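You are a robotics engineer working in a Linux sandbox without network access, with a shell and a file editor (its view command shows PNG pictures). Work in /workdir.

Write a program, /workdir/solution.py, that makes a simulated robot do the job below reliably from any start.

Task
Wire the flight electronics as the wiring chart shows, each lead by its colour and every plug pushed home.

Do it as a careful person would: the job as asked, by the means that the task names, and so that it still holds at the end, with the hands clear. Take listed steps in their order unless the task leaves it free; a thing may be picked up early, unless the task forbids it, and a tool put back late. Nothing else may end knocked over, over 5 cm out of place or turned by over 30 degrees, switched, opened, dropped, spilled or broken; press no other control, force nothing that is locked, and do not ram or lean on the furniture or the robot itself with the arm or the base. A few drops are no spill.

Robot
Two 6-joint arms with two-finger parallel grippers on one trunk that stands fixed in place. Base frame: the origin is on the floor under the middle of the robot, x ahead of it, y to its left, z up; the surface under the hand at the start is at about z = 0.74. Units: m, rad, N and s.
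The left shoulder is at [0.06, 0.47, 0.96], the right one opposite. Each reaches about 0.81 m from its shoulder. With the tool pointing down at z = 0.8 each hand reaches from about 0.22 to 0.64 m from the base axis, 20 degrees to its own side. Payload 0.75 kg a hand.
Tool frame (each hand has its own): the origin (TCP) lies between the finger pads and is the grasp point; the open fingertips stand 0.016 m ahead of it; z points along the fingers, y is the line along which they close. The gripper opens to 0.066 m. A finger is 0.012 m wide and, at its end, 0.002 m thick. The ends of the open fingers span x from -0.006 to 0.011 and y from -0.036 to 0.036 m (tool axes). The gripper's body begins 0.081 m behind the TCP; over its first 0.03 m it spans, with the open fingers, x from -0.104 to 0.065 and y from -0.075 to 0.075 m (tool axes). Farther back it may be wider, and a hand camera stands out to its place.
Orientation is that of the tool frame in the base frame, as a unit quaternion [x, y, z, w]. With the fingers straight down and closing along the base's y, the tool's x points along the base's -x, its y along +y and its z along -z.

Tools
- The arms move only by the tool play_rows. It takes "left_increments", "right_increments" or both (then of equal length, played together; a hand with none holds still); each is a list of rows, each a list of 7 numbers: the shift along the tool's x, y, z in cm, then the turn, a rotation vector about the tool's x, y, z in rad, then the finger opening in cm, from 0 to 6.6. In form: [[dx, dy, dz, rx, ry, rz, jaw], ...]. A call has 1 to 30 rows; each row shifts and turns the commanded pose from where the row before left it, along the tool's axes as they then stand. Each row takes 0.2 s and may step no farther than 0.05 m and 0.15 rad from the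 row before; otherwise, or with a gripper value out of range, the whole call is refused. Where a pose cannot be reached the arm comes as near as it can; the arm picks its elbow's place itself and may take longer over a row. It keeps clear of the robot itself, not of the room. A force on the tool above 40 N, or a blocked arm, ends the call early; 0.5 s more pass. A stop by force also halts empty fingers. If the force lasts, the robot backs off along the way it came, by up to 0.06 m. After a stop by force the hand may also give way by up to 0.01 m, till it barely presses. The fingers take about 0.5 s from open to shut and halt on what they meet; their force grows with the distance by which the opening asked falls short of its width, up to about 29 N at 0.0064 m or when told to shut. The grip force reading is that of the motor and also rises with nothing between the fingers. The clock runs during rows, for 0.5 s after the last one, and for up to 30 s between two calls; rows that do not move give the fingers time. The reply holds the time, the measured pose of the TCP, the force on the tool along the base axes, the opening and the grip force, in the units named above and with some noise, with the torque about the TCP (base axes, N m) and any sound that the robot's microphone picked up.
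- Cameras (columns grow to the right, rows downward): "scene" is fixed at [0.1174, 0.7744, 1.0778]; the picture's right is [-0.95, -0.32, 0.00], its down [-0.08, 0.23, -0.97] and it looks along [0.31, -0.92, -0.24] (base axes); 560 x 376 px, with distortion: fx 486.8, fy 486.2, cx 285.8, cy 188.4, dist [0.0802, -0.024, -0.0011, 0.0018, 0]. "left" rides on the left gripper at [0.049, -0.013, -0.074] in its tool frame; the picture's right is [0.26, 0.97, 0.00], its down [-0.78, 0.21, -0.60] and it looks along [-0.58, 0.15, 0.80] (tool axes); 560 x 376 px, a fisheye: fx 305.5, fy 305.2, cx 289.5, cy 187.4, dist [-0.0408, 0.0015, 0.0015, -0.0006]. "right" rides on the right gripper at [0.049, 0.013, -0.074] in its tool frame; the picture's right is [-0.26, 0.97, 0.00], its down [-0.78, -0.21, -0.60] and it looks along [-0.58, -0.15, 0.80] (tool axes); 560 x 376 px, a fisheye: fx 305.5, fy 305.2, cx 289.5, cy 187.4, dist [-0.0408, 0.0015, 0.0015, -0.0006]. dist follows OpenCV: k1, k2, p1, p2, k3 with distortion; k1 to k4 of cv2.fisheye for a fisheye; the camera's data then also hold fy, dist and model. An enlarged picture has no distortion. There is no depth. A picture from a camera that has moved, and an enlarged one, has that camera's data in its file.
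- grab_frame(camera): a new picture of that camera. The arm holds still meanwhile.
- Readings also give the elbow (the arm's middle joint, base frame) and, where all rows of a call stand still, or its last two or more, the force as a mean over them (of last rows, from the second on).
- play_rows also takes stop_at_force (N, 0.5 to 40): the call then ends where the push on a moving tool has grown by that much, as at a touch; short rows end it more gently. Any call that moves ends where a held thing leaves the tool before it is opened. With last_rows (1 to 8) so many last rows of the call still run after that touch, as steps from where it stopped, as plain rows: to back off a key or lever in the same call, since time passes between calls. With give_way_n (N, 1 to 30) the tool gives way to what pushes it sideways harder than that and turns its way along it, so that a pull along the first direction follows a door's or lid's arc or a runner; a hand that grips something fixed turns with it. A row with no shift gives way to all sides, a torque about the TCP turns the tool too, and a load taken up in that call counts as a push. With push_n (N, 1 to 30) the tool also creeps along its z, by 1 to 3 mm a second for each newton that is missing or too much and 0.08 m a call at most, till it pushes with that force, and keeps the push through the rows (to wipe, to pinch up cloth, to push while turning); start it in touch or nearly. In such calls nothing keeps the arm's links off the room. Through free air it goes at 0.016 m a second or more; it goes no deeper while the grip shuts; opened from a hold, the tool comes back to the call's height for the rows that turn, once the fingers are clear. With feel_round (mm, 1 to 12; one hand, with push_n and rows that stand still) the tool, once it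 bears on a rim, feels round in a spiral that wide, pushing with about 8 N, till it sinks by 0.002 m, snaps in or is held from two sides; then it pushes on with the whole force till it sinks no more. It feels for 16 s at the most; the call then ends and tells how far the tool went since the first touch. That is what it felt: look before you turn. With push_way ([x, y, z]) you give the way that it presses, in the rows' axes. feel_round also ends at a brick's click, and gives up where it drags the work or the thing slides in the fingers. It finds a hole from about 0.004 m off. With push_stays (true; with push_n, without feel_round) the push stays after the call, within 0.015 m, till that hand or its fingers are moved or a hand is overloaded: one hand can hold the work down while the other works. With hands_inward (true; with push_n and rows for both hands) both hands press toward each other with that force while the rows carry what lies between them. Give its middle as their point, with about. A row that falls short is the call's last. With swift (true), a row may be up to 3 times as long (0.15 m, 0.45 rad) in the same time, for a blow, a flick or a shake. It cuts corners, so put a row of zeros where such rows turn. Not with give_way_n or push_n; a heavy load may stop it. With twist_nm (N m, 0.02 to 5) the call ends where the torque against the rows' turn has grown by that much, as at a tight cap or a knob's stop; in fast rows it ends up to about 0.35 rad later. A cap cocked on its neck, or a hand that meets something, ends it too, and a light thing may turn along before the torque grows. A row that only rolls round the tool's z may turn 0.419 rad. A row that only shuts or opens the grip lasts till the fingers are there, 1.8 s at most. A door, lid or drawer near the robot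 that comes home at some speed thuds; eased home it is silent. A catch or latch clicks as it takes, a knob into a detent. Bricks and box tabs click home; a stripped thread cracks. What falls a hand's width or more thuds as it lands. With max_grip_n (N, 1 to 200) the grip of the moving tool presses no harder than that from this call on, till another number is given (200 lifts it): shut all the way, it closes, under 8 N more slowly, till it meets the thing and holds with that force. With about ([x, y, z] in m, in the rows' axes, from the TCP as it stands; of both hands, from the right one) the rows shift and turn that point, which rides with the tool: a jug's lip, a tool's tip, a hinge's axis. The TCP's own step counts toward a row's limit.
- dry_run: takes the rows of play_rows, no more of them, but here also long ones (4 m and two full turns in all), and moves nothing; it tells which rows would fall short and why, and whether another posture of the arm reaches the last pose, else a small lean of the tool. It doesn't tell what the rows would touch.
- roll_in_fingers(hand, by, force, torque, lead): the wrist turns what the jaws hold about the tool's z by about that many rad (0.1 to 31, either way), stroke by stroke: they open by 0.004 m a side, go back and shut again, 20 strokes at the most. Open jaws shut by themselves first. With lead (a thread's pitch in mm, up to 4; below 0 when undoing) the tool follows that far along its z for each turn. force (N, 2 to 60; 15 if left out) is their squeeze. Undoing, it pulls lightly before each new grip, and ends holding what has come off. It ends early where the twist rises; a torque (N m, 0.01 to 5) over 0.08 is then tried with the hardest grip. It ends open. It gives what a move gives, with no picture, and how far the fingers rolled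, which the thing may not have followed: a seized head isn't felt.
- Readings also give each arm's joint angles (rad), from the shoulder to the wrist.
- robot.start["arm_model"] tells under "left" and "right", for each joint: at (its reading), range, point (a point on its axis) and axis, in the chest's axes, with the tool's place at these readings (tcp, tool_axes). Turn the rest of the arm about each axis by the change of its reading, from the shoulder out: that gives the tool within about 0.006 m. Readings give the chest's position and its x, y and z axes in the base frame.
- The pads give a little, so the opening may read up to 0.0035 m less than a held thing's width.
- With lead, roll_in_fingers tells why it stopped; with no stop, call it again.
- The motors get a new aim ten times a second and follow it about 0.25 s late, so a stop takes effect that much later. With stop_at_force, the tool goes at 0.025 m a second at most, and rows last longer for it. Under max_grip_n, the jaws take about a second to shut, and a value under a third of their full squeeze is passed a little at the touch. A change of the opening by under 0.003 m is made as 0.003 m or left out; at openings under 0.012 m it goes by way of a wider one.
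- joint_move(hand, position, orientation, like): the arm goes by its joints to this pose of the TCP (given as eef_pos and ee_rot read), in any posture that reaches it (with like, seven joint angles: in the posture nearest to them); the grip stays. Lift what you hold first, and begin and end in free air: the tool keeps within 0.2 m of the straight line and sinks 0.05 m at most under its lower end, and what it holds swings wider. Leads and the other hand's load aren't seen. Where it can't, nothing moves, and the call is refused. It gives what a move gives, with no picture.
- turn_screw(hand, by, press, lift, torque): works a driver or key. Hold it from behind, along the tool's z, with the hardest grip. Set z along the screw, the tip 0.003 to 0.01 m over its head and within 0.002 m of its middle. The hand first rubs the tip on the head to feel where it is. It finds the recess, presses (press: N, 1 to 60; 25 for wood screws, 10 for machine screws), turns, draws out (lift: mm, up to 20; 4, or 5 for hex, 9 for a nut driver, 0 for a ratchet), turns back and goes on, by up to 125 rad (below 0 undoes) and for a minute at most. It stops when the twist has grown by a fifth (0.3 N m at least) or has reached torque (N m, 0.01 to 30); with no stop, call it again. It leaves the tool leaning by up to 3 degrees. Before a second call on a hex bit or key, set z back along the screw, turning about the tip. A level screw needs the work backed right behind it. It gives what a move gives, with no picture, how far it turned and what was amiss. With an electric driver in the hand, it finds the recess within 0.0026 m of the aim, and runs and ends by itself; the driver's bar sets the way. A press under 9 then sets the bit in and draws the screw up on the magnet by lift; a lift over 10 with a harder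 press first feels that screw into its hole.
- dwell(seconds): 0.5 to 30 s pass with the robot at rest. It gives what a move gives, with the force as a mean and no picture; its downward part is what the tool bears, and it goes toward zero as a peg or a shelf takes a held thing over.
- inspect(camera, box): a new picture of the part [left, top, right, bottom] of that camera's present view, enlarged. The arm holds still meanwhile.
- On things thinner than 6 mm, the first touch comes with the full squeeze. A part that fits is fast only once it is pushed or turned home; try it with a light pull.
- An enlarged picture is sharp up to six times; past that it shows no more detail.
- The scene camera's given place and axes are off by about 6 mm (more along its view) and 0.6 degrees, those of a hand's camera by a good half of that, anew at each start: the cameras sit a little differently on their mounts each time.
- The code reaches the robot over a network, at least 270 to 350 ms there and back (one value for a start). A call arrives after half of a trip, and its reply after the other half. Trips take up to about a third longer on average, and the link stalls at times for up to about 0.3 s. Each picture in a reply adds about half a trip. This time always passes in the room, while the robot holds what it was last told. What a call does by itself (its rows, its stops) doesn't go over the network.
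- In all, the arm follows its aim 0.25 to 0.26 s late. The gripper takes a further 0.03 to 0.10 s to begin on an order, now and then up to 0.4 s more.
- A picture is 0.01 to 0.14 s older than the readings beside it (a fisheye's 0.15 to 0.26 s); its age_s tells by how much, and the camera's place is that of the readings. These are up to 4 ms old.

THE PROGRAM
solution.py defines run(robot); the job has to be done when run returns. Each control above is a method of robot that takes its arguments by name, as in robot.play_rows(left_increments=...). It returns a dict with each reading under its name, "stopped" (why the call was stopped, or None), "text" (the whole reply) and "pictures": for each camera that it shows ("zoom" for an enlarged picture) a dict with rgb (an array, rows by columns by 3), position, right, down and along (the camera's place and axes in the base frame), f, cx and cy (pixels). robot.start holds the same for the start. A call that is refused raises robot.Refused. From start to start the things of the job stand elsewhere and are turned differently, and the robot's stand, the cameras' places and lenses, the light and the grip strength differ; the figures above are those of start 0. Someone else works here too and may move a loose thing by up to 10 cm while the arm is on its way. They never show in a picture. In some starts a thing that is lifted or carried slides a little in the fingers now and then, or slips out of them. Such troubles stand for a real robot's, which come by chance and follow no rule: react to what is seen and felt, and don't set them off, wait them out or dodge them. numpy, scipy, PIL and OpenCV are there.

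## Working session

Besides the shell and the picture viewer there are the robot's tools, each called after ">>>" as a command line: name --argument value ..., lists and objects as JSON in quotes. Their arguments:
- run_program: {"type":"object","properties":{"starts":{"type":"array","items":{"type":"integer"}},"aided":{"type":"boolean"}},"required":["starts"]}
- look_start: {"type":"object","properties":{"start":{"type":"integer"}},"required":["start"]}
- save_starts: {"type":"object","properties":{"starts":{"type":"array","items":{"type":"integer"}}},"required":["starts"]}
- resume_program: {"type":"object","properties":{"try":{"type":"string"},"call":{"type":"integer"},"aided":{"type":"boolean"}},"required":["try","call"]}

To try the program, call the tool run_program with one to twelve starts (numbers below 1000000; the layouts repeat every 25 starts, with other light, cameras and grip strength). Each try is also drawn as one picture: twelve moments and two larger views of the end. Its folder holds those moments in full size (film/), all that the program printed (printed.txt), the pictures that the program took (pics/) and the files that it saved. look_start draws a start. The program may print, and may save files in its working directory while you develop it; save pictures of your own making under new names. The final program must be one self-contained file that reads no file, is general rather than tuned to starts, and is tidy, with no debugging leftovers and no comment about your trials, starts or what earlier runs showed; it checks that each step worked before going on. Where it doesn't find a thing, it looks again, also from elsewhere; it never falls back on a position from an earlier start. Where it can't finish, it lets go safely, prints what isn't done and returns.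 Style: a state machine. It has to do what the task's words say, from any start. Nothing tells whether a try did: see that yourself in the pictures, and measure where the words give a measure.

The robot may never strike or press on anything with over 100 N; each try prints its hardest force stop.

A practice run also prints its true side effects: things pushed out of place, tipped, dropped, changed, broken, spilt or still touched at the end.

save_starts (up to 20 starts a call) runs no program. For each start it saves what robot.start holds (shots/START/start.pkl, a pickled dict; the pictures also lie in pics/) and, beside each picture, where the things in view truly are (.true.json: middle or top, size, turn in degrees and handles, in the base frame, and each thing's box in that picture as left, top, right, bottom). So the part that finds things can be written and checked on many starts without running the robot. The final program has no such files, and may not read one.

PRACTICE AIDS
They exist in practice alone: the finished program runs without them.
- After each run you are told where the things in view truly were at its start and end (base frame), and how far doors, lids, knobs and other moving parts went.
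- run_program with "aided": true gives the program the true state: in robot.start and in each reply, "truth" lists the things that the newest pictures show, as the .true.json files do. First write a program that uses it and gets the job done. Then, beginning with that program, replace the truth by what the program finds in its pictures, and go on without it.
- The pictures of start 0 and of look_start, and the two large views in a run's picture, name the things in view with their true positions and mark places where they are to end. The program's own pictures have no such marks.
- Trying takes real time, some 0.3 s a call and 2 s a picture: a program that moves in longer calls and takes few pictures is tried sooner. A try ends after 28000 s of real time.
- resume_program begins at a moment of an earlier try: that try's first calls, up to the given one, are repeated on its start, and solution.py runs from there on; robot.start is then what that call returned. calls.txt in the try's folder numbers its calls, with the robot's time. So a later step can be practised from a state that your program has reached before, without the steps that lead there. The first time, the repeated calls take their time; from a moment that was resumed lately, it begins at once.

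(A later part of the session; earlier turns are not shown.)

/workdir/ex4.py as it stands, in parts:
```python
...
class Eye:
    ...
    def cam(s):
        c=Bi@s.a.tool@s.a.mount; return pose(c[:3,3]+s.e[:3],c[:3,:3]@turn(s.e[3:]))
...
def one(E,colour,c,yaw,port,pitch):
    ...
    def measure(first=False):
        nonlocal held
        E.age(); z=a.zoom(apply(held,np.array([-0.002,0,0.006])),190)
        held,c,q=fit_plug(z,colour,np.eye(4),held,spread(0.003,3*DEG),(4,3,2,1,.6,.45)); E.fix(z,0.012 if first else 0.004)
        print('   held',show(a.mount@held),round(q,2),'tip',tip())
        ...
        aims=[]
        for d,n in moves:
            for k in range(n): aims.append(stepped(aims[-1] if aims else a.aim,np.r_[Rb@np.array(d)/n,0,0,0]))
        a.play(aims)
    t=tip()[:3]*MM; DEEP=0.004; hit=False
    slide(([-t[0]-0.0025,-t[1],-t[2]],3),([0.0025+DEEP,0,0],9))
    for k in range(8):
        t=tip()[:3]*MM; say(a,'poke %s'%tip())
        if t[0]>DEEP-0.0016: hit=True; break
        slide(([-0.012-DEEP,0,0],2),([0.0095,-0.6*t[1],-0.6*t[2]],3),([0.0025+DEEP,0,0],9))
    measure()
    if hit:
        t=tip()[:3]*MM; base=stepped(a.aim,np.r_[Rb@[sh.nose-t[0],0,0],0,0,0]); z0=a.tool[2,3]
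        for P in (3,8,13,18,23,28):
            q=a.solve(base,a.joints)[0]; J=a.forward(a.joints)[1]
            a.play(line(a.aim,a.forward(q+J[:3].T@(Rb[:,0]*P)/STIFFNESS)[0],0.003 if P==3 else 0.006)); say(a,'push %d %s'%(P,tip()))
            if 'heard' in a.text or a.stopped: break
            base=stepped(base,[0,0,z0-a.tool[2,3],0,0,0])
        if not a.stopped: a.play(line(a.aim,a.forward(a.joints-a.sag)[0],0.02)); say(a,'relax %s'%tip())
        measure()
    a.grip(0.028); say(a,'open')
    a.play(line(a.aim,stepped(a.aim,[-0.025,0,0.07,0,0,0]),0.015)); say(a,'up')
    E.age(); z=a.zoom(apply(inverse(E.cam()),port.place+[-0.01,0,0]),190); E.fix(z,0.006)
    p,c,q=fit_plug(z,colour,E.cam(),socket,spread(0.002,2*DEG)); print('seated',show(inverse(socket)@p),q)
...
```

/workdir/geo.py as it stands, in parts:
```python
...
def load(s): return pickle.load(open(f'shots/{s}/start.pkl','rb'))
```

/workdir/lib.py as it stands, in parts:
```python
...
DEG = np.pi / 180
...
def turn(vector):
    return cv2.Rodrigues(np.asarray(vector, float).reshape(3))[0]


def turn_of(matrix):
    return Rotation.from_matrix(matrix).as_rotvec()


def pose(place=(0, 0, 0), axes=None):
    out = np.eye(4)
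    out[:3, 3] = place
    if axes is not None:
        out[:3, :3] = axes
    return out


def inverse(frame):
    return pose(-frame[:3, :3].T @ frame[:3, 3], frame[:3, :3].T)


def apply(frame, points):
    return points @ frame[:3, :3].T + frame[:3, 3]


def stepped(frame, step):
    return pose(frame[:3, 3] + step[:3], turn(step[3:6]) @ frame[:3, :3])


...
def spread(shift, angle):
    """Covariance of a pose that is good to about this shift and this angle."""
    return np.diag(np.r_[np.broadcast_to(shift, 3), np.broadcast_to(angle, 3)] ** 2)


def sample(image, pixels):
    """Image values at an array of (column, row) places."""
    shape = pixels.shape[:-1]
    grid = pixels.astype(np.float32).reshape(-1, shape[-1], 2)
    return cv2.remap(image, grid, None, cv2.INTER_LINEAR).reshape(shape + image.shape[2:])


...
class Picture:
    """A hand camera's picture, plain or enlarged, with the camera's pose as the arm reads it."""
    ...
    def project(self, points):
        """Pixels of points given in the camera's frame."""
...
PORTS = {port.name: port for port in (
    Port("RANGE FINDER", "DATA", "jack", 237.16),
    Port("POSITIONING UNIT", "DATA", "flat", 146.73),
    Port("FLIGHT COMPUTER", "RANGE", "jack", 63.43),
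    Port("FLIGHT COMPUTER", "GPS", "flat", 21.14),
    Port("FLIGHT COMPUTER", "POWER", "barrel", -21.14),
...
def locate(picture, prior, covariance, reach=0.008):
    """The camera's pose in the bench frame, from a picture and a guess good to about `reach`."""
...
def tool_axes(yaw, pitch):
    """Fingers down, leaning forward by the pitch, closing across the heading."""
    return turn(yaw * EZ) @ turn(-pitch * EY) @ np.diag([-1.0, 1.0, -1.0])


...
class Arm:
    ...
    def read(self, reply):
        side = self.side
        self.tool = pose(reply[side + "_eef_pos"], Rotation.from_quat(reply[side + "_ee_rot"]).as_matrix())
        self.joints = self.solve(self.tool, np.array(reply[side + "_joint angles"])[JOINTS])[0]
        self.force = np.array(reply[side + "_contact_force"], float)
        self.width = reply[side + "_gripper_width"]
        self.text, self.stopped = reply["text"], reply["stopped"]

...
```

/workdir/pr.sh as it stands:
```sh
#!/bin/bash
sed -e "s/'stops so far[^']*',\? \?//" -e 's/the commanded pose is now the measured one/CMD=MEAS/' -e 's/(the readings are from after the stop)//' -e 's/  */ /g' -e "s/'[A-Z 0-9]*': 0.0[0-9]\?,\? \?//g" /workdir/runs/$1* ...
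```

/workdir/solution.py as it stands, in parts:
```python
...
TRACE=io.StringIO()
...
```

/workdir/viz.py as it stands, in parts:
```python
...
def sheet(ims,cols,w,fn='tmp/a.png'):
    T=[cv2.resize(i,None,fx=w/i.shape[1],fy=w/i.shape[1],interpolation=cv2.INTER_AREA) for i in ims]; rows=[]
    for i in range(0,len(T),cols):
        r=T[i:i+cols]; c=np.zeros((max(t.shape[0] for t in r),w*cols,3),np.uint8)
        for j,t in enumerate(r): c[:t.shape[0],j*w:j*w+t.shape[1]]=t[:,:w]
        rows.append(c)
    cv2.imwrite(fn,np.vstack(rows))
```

View /workdir/tmp/a.png

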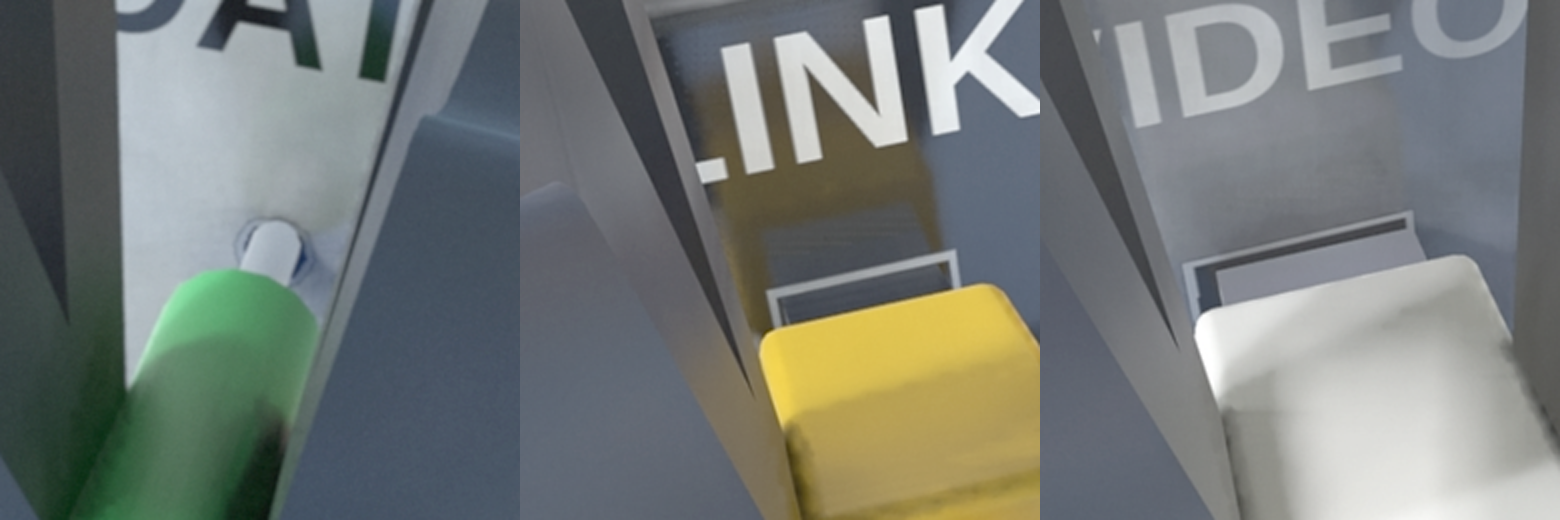

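```bash
cd /workdir && cat > dev.py <<'EOF'
import pickle, time, builtins, io, glob
np.set_printoptions(suppress=True,precision=2,linewidth=170)
LOG=[]; TRACE=io.StringIO(); REPLAY=None
def print(*a): builtins.print(*a,file=TRACE)
class Rec:
    """Logs every call. With REPLAY=(run, n) the first n replies come from that run's log."""
    def __init__(s,r):
        s.r=r; s.n=0; s.Refused=r.Refused; s.start=r.start; s.old=[]
        if REPLAY:
            s.start,L=pickle.load(open(glob.glob('/workdir/runs/%s*/log.pkl'%REPLAY[0])[0],'rb')); s.old=L[:REPLAY[1]]
        s.last=s.start
    def __getattr__(s,name):
        def f(**k):
            if s.n<len(s.old):
                n0,k0,o,_=s.old[s.n]; assert n0==name,(s.n,n0,name)
                for key in k:
                    if key.endswith('increments') and (np.shape(k[key])!=np.shape(k0[key]) or not np.allclose(k[key],k0[key],atol=2e-3)): print('REPLAY DIFFERS at',s.n+1)
                k=k0
                if s.n+1==len(s.old): TRACE.seek(0); TRACE.truncate()
            else: o=getattr(s.r,name)(**k)
            s.n+=1
            if 'clock' in o: s.last=o
            LOG.append((name,k,o,s.last))
            return o
        return f
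    def save(s): pickle.dump((s.start,LOG),open('log.pkl','wb')); open('trace.txt','w').write(TRACE.getvalue())
def say(a,tag=''):
    o=a.robot.last; e=np.degrees(Rotation.from_matrix(a.tool[:3,:3]@tool_axes(0,0).T).as_euler('xyz'))
    extra=[l for l in o['text'].split('\n') if not l.startswith(('left','right','chest','clock','stops so'))]
    print(a.robot.n,tag,a.side[0],(a.tool[:3,3]*1000).round(1),e.round(1),'F',a.force,'w',a.width,'t',o['clock'],extra or '')
def show(T): return np.r_[T[:3,3]*1000,turn_of(T[:3,:3])/DEG].round(2)
EOF
python - <<'EOF'
s=open('ex4.py').read()
s=s.replace("        if t[0]>DEEP-0.0016: hit=True; break","        if t[0]>DEEP-0.0016 or a.robot.n==77: hit=True; break")
s=s.replace("base=stepped(a.aim,np.r_[Rb@[sh.nose-t[0],0,0],0,0,0]); z0=a.tool[2,3]","base=a.aim; z0=a.tool[2,3]; x0=a.tool[0,3]")
s=s.replace("for P in (3,8,13,18,23,28):","for P in (2,4,6,8,10,12,14,16,18,20,22,24):")
s=s.replace("base=stepped(base,[0,0,z0-a.tool[2,3],0,0,0])","base=stepped(base,[a.tool[0,3]-x0,0,z0-a.tool[2,3],0,0,0]); x0=a.tool[0,3]\n            if P%8==0: measure()")
s=s.replace("0.003 if P==3 else 0.006","0.003")
open('ex5.py','w').write("REPLAY=('014',77)\n"+s)
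EOF
cat lib.py dev.py ex5.py > solution.py
```

```text
(no output)
```

>>> resume_program --try "014_start0" --call 77

```text
start 0: the program ran to its end; ended at 182 s after 14 calls; force stops 0; side effects: none; picture: runs/015_start0/film.png
truly, at the start (base frame, m): green lead middle [0.327, 0.09, 0.742]; green plug middle [0.448, 0.123, 0.745], turned -87.0 degrees; green plug middle [0.451, 0.067, 0.745], turned -87.0 degrees; blue lead middle [0.343, 0.218, 0.742]; blue plug middle [0.452, 0.275, 0.745], turned -75.0 degrees; blue plug middle [0.466, 0.221, 0.745], turned -75.0 degrees; red lead middle [0.303, -0.2, 0.742]; red plug middle [0.419, -0.157, 0.746], turned -83.0 degrees; red plug middle [0.426, -0.213, 0.746], turned -83.0 degrees; yellow lead middle [0.306, -0.08, 0.742]; yellow plug middle [0.414, -0.016, 0.746], turned -72.0 degrees; yellow plug middle [0.431, -0.069, 0.746], turned -72.0 degrees; orange lead middle [0.288, -0.428, 0.742]; orange plug middle [0.401, -0.378, 0.746], turned -79.0 degrees; orange plug middle [0.412, -0.433, 0.746], turned -79.0 degrees; white lead middle [0.325, -0.344, 0.742]
truly, at the end (base frame, m): green lead middle [0.35, 0.157, 0.745]; green plug middle [0.484, 0.22, 0.755], turned -79.0 degrees; green plug middle [0.451, 0.067, 0.746], turned -100.0 degrees; blue lead middle [0.343, 0.218, 0.742]; blue plug middle [0.452, 0.275, 0.745], turned -75.0 degrees; blue plug middle [0.466, 0.221, 0.745], turned -75.0 degrees; red lead middle [0.341, -0.18, 0.742]; red plug middle [0.421, -0.154, 0.746], turned -100.0 degrees; red plug middle [0.485, -0.157, 0.746], turned -81.0 degrees; yellow lead middle [0.337, -0.091, 0.743]; yellow plug middle [0.414, -0.015, 0.746], turned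 -74.0 degrees; yellow plug middle [0.482, -0.079, 0.746], turned -80.0 degrees; orange lead middle [0.288, -0.428, 0.742]; orange plug middle [0.401, -0.378, 0.746], turned -79.0 degrees; orange plug middle [0.412, -0.433, 0.746], turned -79.0 degrees; white lead middle [0.352, -0.39, 0.751]
```

```bash
cd /workdir; ls runs; ./pr.sh 015
```

```text
002_start1
004_start0
005_start0
006_start0
007_start0
008_start0
009_start0
010_start0
011_start0
012_start0
013_start0
014_start0
015_start0
77 poke [ 1.52 0.2 -0.04 0.09 0.36 -0.18] r [ 488.1 -448.5 788.8] [ 2. -10.9 -2.6] F [-13.1 0.2 6.1] w 0.018 t 166.4 
 fix [ 0.7 -3. -1.6 -1.2 -0.7 -1.3] {'ERA VIDEO': 0.83}
 held [ -12.4 3.38 13.74 -5.46 -177.12 -4.42] 0.52 tip [ 0.57 1.58 5.8 -3.08 -8.94 1.54]
79 push 2 [ 0.77 1.63 5.9 -3.08 -8.94 1.65] r [ 488.3 -448.5 788.9] [ 2. -10.9 -2.5] F [-14.4 -0.1 3.2] w 0.018 t 169.4 
80 push 4 [ 1.07 1.69 6.21 -2.97 -8.95 1.77] r [ 488.6 -448.5 789.2] [ 2.1 -10.9 -2.4] F [-14.2 -0.3 5.7] w 0.018 t 170.4 
81 push 6 [ 2.36 1.75 6.01 -2.97 -8.95 1.88] r [ 489.9 -448.5 789. ] [ 2.1 -10.9 -2.3] F [-14.6 0.4 5.6] w 0.018 t 171.4 
82 push 8 [ 3.78 1.85 5.66 -2.97 -9.07 1.88] r [ 491.3 -448.4 788.6] [ 2.1 -11. -2.3] F [-14.7 0. 7.4] w 0.018 t 172.7 
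 fix [ 0.3 -2.9 -1.4 -1.3 -0.8 -1.4] {'ERA VIDEO': 0.79}
 held [ -12.42 2.26 17.79 -1.9 -170.5 1.4 ] 0.57 tip [ 4.31 0.2 0.99 0.94 -2.37 -0.04]
84 push 10 [ 4.45 0.3 0.99 0.95 -2.14 -0.04] r [ 491.5 -448.3 788.7] [ 2.1 -10.8 -2.3] F [-24.3 -0.3 5.6] w 0.018 t 174.4 
85 push 12 [ 4.75 0.26 0.99 0.95 -2.14 -0.16] r [ 491.8 -448.3 788.7] [ 2.1 -10.8 -2.4] F [-27.1 -0.2 6.2] w 0.018 t 175.5 
86 push 14 [ 8.13 0.34 1.14 1.06 -2.49 -0.04] r [ 495.1 -448.3 788.7] [ 2.2 -11.1 -2.3] F [-22.3 0.2 -0.7] w 0.018 t 176.6 ['heard: snap']
87 relax [ 8.14 0.21 1.14 1.28 -2.49 -0.02] r [ 495.1 -448.5 788.7] [ 2.4 -11.1 -2.3] F [-0.5 -0.1 -1.1] w 0.018 t 177.6 
 fix [ 1.3 -1.5 -1.5 -1.2 -1.7 -1.3] {'ERA VIDEO': 0.75}
 held [ -12.1 2.14 17.93 -1.22 -168.65 0. ] 0.63 tip [ 8.18 -0.37 0.27 -0.08 -0.3 -1.23]
89 open r [ 495.2 -448.2 788.9] [ 2.4 -11.1 -2.3] F [-0.9 -0.5 -1.9] w 0.0278 t 179.5 
90 up r [ 474.1 -448.5 858. ] [ 2.4 -11.3 -2.3] F [11. -1. -4.8] w 0.0278 t 181.4 
 fix [ 1.8 1.9 -2.3 -1.7 -3.2 -1.6] {'ERA VIDEO': 0.9}
seated [ 0.54 -0.69 -0.38 -1.46 -0.6 -1.72] 0.9739130434782609
```

```bash
cd /workdir
cat > t_fix.py <<'EOF'
from lib import *
from viz import *
import pickle,sys
np.set_printoptions(suppress=True,precision=2,linewidth=170)
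B=pose([0.5139,-0.01956,0.741],turn([0,0,-0.236*DEG])); Bi=inverse(B)
ims=[]
for run,c,e in (('014',52,-2.4),('014',54,-2.4),('014',64,-2.4),('014',9,0.5),('014',30,-2.4),('014',76,-1.2)):
    s,L=pickle.load(open(f'runs/{run}_start0/log.pkl','rb')); pic=Picture(L[c-1][2]['pictures']['zoom']); rd=Bi@pic.read
    f=locate(pic,rd@pose([0,0,0],turn([e*DEG,0,0])),spread(0.005,2*DEG),0.01)
    print(c,np.r_[(f.camera[:3,3]-rd[:3,3])*1000,turn_of(rd[:3,:3].T@f.camera[:3,:3])/DEG],f.labels,f.sockets)
    port=PORTS[max(f.labels,key=f.labels.get)]
    y,z=np.meshgrid(port.place[1]+0.021-np.arange(520)*0.00008,0.059-np.arange(440)*0.00008)
    im=sample(pic.rgb,pic.project(apply(inverse(f.camera),np.stack([0*y,y,z],-1)))); im=np.ascontiguousarray((255*(im/255)**.7).astype(np.uint8)[:,:,::-1])
    P=port.points; cam=f.camera[:3,3]; P=cam+(P-cam)*((0-cam[0])/(P[:,0]-cam[0]))[:,None]
    for p in P: cv2.circle(im,(int((port.place[1]+0.021-p[1])/0.00008*8),int((0.059-p[2])/0.00008*8)),10,(0,255,0),-1,cv2.LINE_AA,3)
    ims.append(im)
sheet(ims,3,520)
EOF
python t_fix.py
```

```text
52 [-0.68  0.99 -8.43 -4.43  1.49  0.43] {'FLIGHT COMPUTER POWER': np.float64(0.010526315789473684), 'FLIGHT COMPUTER LINK': np.float64(0.8497109826589595)} {'FLIGHT COMPUTER POWER': np.float64(0.0), 'FLIGHT COMPUTER LINK': np.float64(0.8709677419354839)}
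54 [ -1.89  -0.2  -11.93  -6.36   1.95   0.21] {'FLIGHT COMPUTER POWER': np.float64(0.005263157894736842), 'FLIGHT COMPUTER LINK': np.float64(0.8208092485549133)} {'FLIGHT COMPUTER POWER': np.float64(0.0), 'FLIGHT COMPUTER LINK': np.float64(0.5967741935483871)}
64 [ 3.4   5.38 -1.37 -1.72 -2.08  0.68] {'FLIGHT COMPUTER POWER': np.float64(0.010526315789473684), 'FLIGHT COMPUTER LINK': np.float64(0.8323699421965318)} {'FLIGHT COMPUTER POWER': np.float64(0.0), 'FLIGHT COMPUTER LINK': np.float64(0.41935483870967744)}
9 [ 0.09 -0.83 -1.64 -0.06 -0.33  0.13] {'RANGE FINDER DATA': np.float64(0.6775956284153005)} {'RANGE FINDER DATA': np.float64(1.0)}
30 [ 0.95 -0.25 -3.95 -2.66  0.36 -0.38] {'POWER MODULE 5 V': np.float64(0.8764044943820225), 'POWER MODULE 12 V': np.float64(0.025)} {'POWER MODULE 5 V': np.float64(1.0), 'POWER MODULE 12 V': np.float64(0.0)}
76 [ 0.39 -2.19 -1.95 -1.36 -0.92 -1.27] {'SURVEY CAMERA VIDEO': np.float64(0.8674033149171271)} {'SURVEY CAMERA VIDEO': np.float64(1.0)}
```

View /workdir/tmp/a.png

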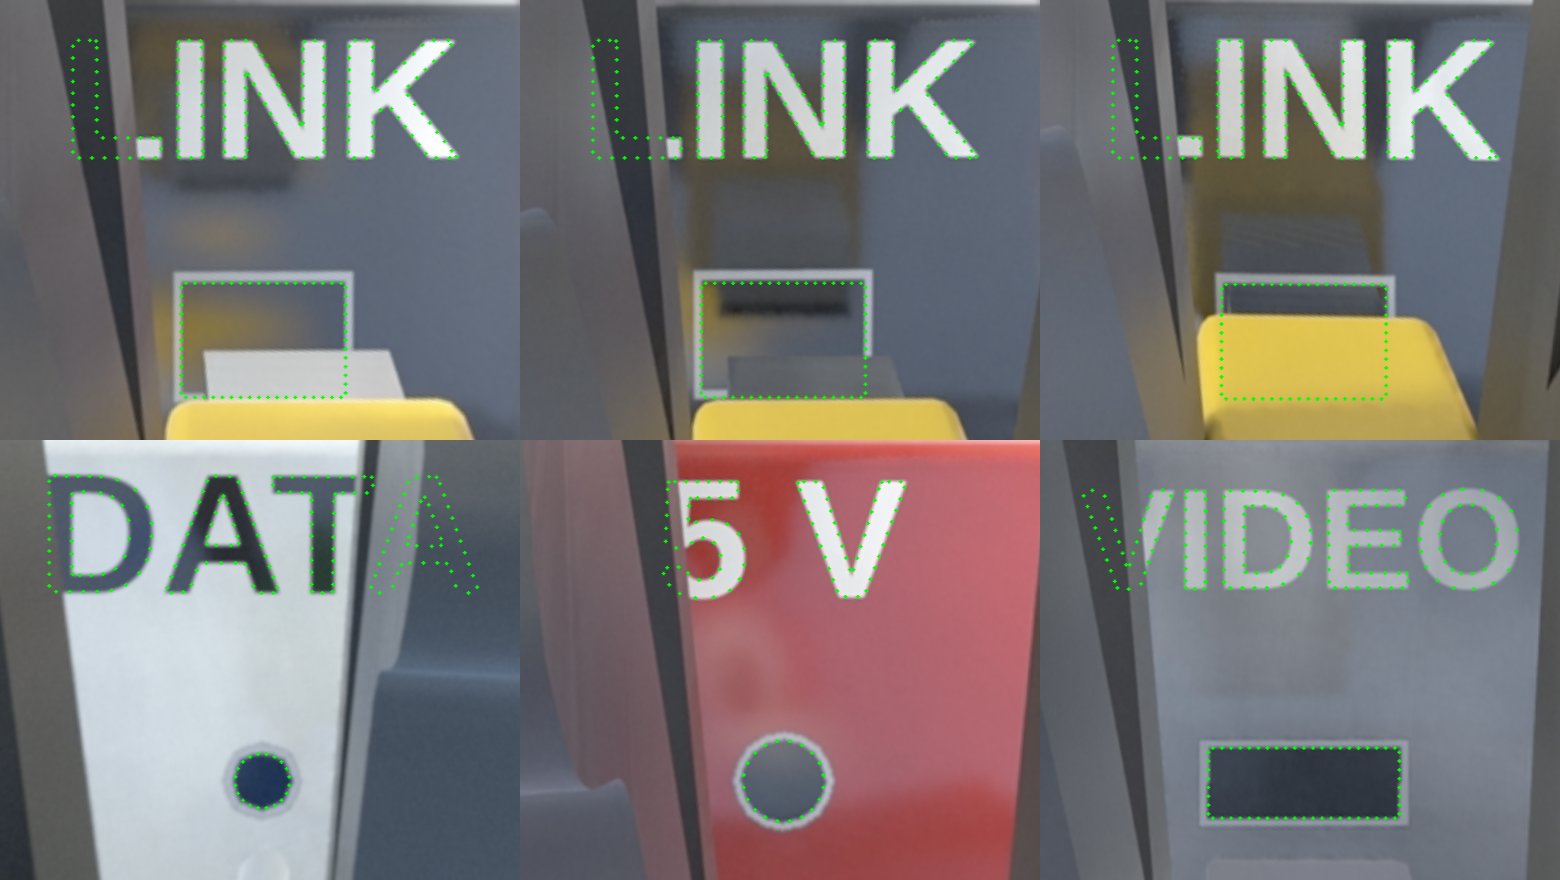

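```bash
cd /workdir; ls -la . src runs 2>/dev/null | head -100
```

```text
.:
total 70128
drwxr-xr-x  8 agent agent     4096 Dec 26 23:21 .
drwxr-xr-x 22 root  root      4096 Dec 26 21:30 ..
-rw-r--r--  1 agent agent      901 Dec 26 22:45 bake.py
-rw-r--r--  1 agent agent 10188011 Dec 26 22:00 boot.pkl
-rw-r--r--  1 agent agent     7653 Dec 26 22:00 boot.py
-rwxr-xr-x  1 agent agent       53 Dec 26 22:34 build.sh
-rw-r--r--  1 agent agent    24040 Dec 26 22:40 calib.pkl
-rw-r--r--  1 agent agent     7329 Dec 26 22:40 calib.py
-rw-r--r--  1 agent agent     1706 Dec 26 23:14 dev.py
-rw-r--r--  1 agent agent     3645 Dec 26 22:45 ex1.py
-rw-r--r--  1 agent agent     4035 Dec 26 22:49 ex2.py
-rw-r--r--  1 agent agent     1133 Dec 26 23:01 ex3.py
-rw-r--r--  1 agent agent     4622 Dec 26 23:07 ex4.py
-rw-r--r--  1 agent agent     4688 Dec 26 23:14 ex5.py
-rw-r--r--  1 agent agent     2670 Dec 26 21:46 exlib.py
-rw-r--r--  1 agent agent      834 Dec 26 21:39 geo.py
-rw-r--r--  1 agent agent     2435 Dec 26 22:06 glyphs.py
-rw-r--r--  1 agent agent     2154 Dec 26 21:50 kin.py
-rw-r--r--  1 agent agent    35149 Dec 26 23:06 lib.py
-rw-r--r--  1 agent agent    50493 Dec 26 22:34 loc67.pkl
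-rw-r--r--  1 agent agent      657 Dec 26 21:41 mg.py
-rw-r--r--  1 agent agent     2893 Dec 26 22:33 mkwords.py
-rw-r--r--  1 agent agent      337 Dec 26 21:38 mont.py
-rw-r--r--  1 agent agent      867 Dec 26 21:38 mont2.py
drwxr-xr-x  2 agent agent     4096 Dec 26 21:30 pics
-rw-r--r--  1 agent agent     1130 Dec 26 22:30 plot.py
-rwxr-xr-x  1 agent agent      263 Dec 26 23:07 pr.sh
-rw-r--r--  1 agent agent     1089 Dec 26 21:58 rough.py
drwxr-xr-x 15 agent agent     4096 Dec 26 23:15 runs
drwxr-xr-x 27 agent agent     4096 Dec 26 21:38 shots
-rw-r--r--  1 agent agent      851 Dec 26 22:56 showlog.py
-rw-r--r--  1 agent agent    41543 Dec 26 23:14 solution.py
drwxr-xr-x  2 agent agent     4096 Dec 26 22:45 src
drwxr-xr-x  3 agent agent     4096 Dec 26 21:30 start0
-rw-r--r--  1 agent agent     1037 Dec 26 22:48 stiff.py
-rw-r--r--  1 agent agent      675 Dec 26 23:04 stiff2.py
-rw-r--r--  1 agent agent     1026 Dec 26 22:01 sysid.py
-rw-r--r--  1 agent agent     1379 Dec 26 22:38 t_col.py
-rw-r--r--  1 agent agent     1169 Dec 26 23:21 t_fix.py
-rw-r--r--  1 agent agent      967 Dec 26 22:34 t_loc.py
drwxr-xr-x  2 agent agent     4096 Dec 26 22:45 tmp
-rw-r--r--  1 agent agent     1498 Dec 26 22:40 viz.py
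-rw-r--r--  1 agent agent 61287172 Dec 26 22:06 words.pkl

runs:
total 60
drwxr-xr-x 15 agent agent 4096 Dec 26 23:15 .
drwxr-xr-x  8 agent agent 4096 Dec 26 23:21 ..
drwxr-xr-x  3 agent agent 4096 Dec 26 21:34 002_start1
drwxr-xr-x  4 agent agent 4096 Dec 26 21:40 004_start0
drwxr-xr-x  4 agent agent 4096 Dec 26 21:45 005_start0
drwxr-xr-x  4 agent agent 4096 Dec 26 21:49 006_start0
drwxr-xr-x  4 agent agent 4096 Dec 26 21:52 007_start0
drwxr-xr-x  4 agent agent 4096 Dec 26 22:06 008_start0
drwxr-xr-x  4 agent agent 4096 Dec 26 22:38 009_start0
drwxr-xr-x  4 agent agent 4096 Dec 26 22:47 010_start0
drwxr-xr-x  4 agent agent 4096 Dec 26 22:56 011_start0
drwxr-xr-x  4 agent agent 4096 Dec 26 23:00 012_start0
drwxr-xr-x  4 agent agent 4096 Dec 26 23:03 013_start0
drwxr-xr-x  4 agent agent 4096 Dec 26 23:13 014_start0
drwxr-xr-x  4 agent agent 4096 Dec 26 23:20 015_start0

src:
total 56
drwxr-xr-x 2 agent agent 4096 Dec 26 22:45 .
drwxr-xr-x 8 agent agent 4096 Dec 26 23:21 ..
-rw-r--r-- 1 agent agent 5164 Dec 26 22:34 a_geom.py
-rw-r--r-- 1 agent agent 5212 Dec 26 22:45 b_words.py
-rw-r--r-- 1 agent agent 9980 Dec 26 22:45 c_bench.py
-rw-r--r-- 1 agent agent 8544 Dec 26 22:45 d_plug.py
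-rw-r--r-- 1 agent agent 6249 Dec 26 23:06 e_arm.py
```

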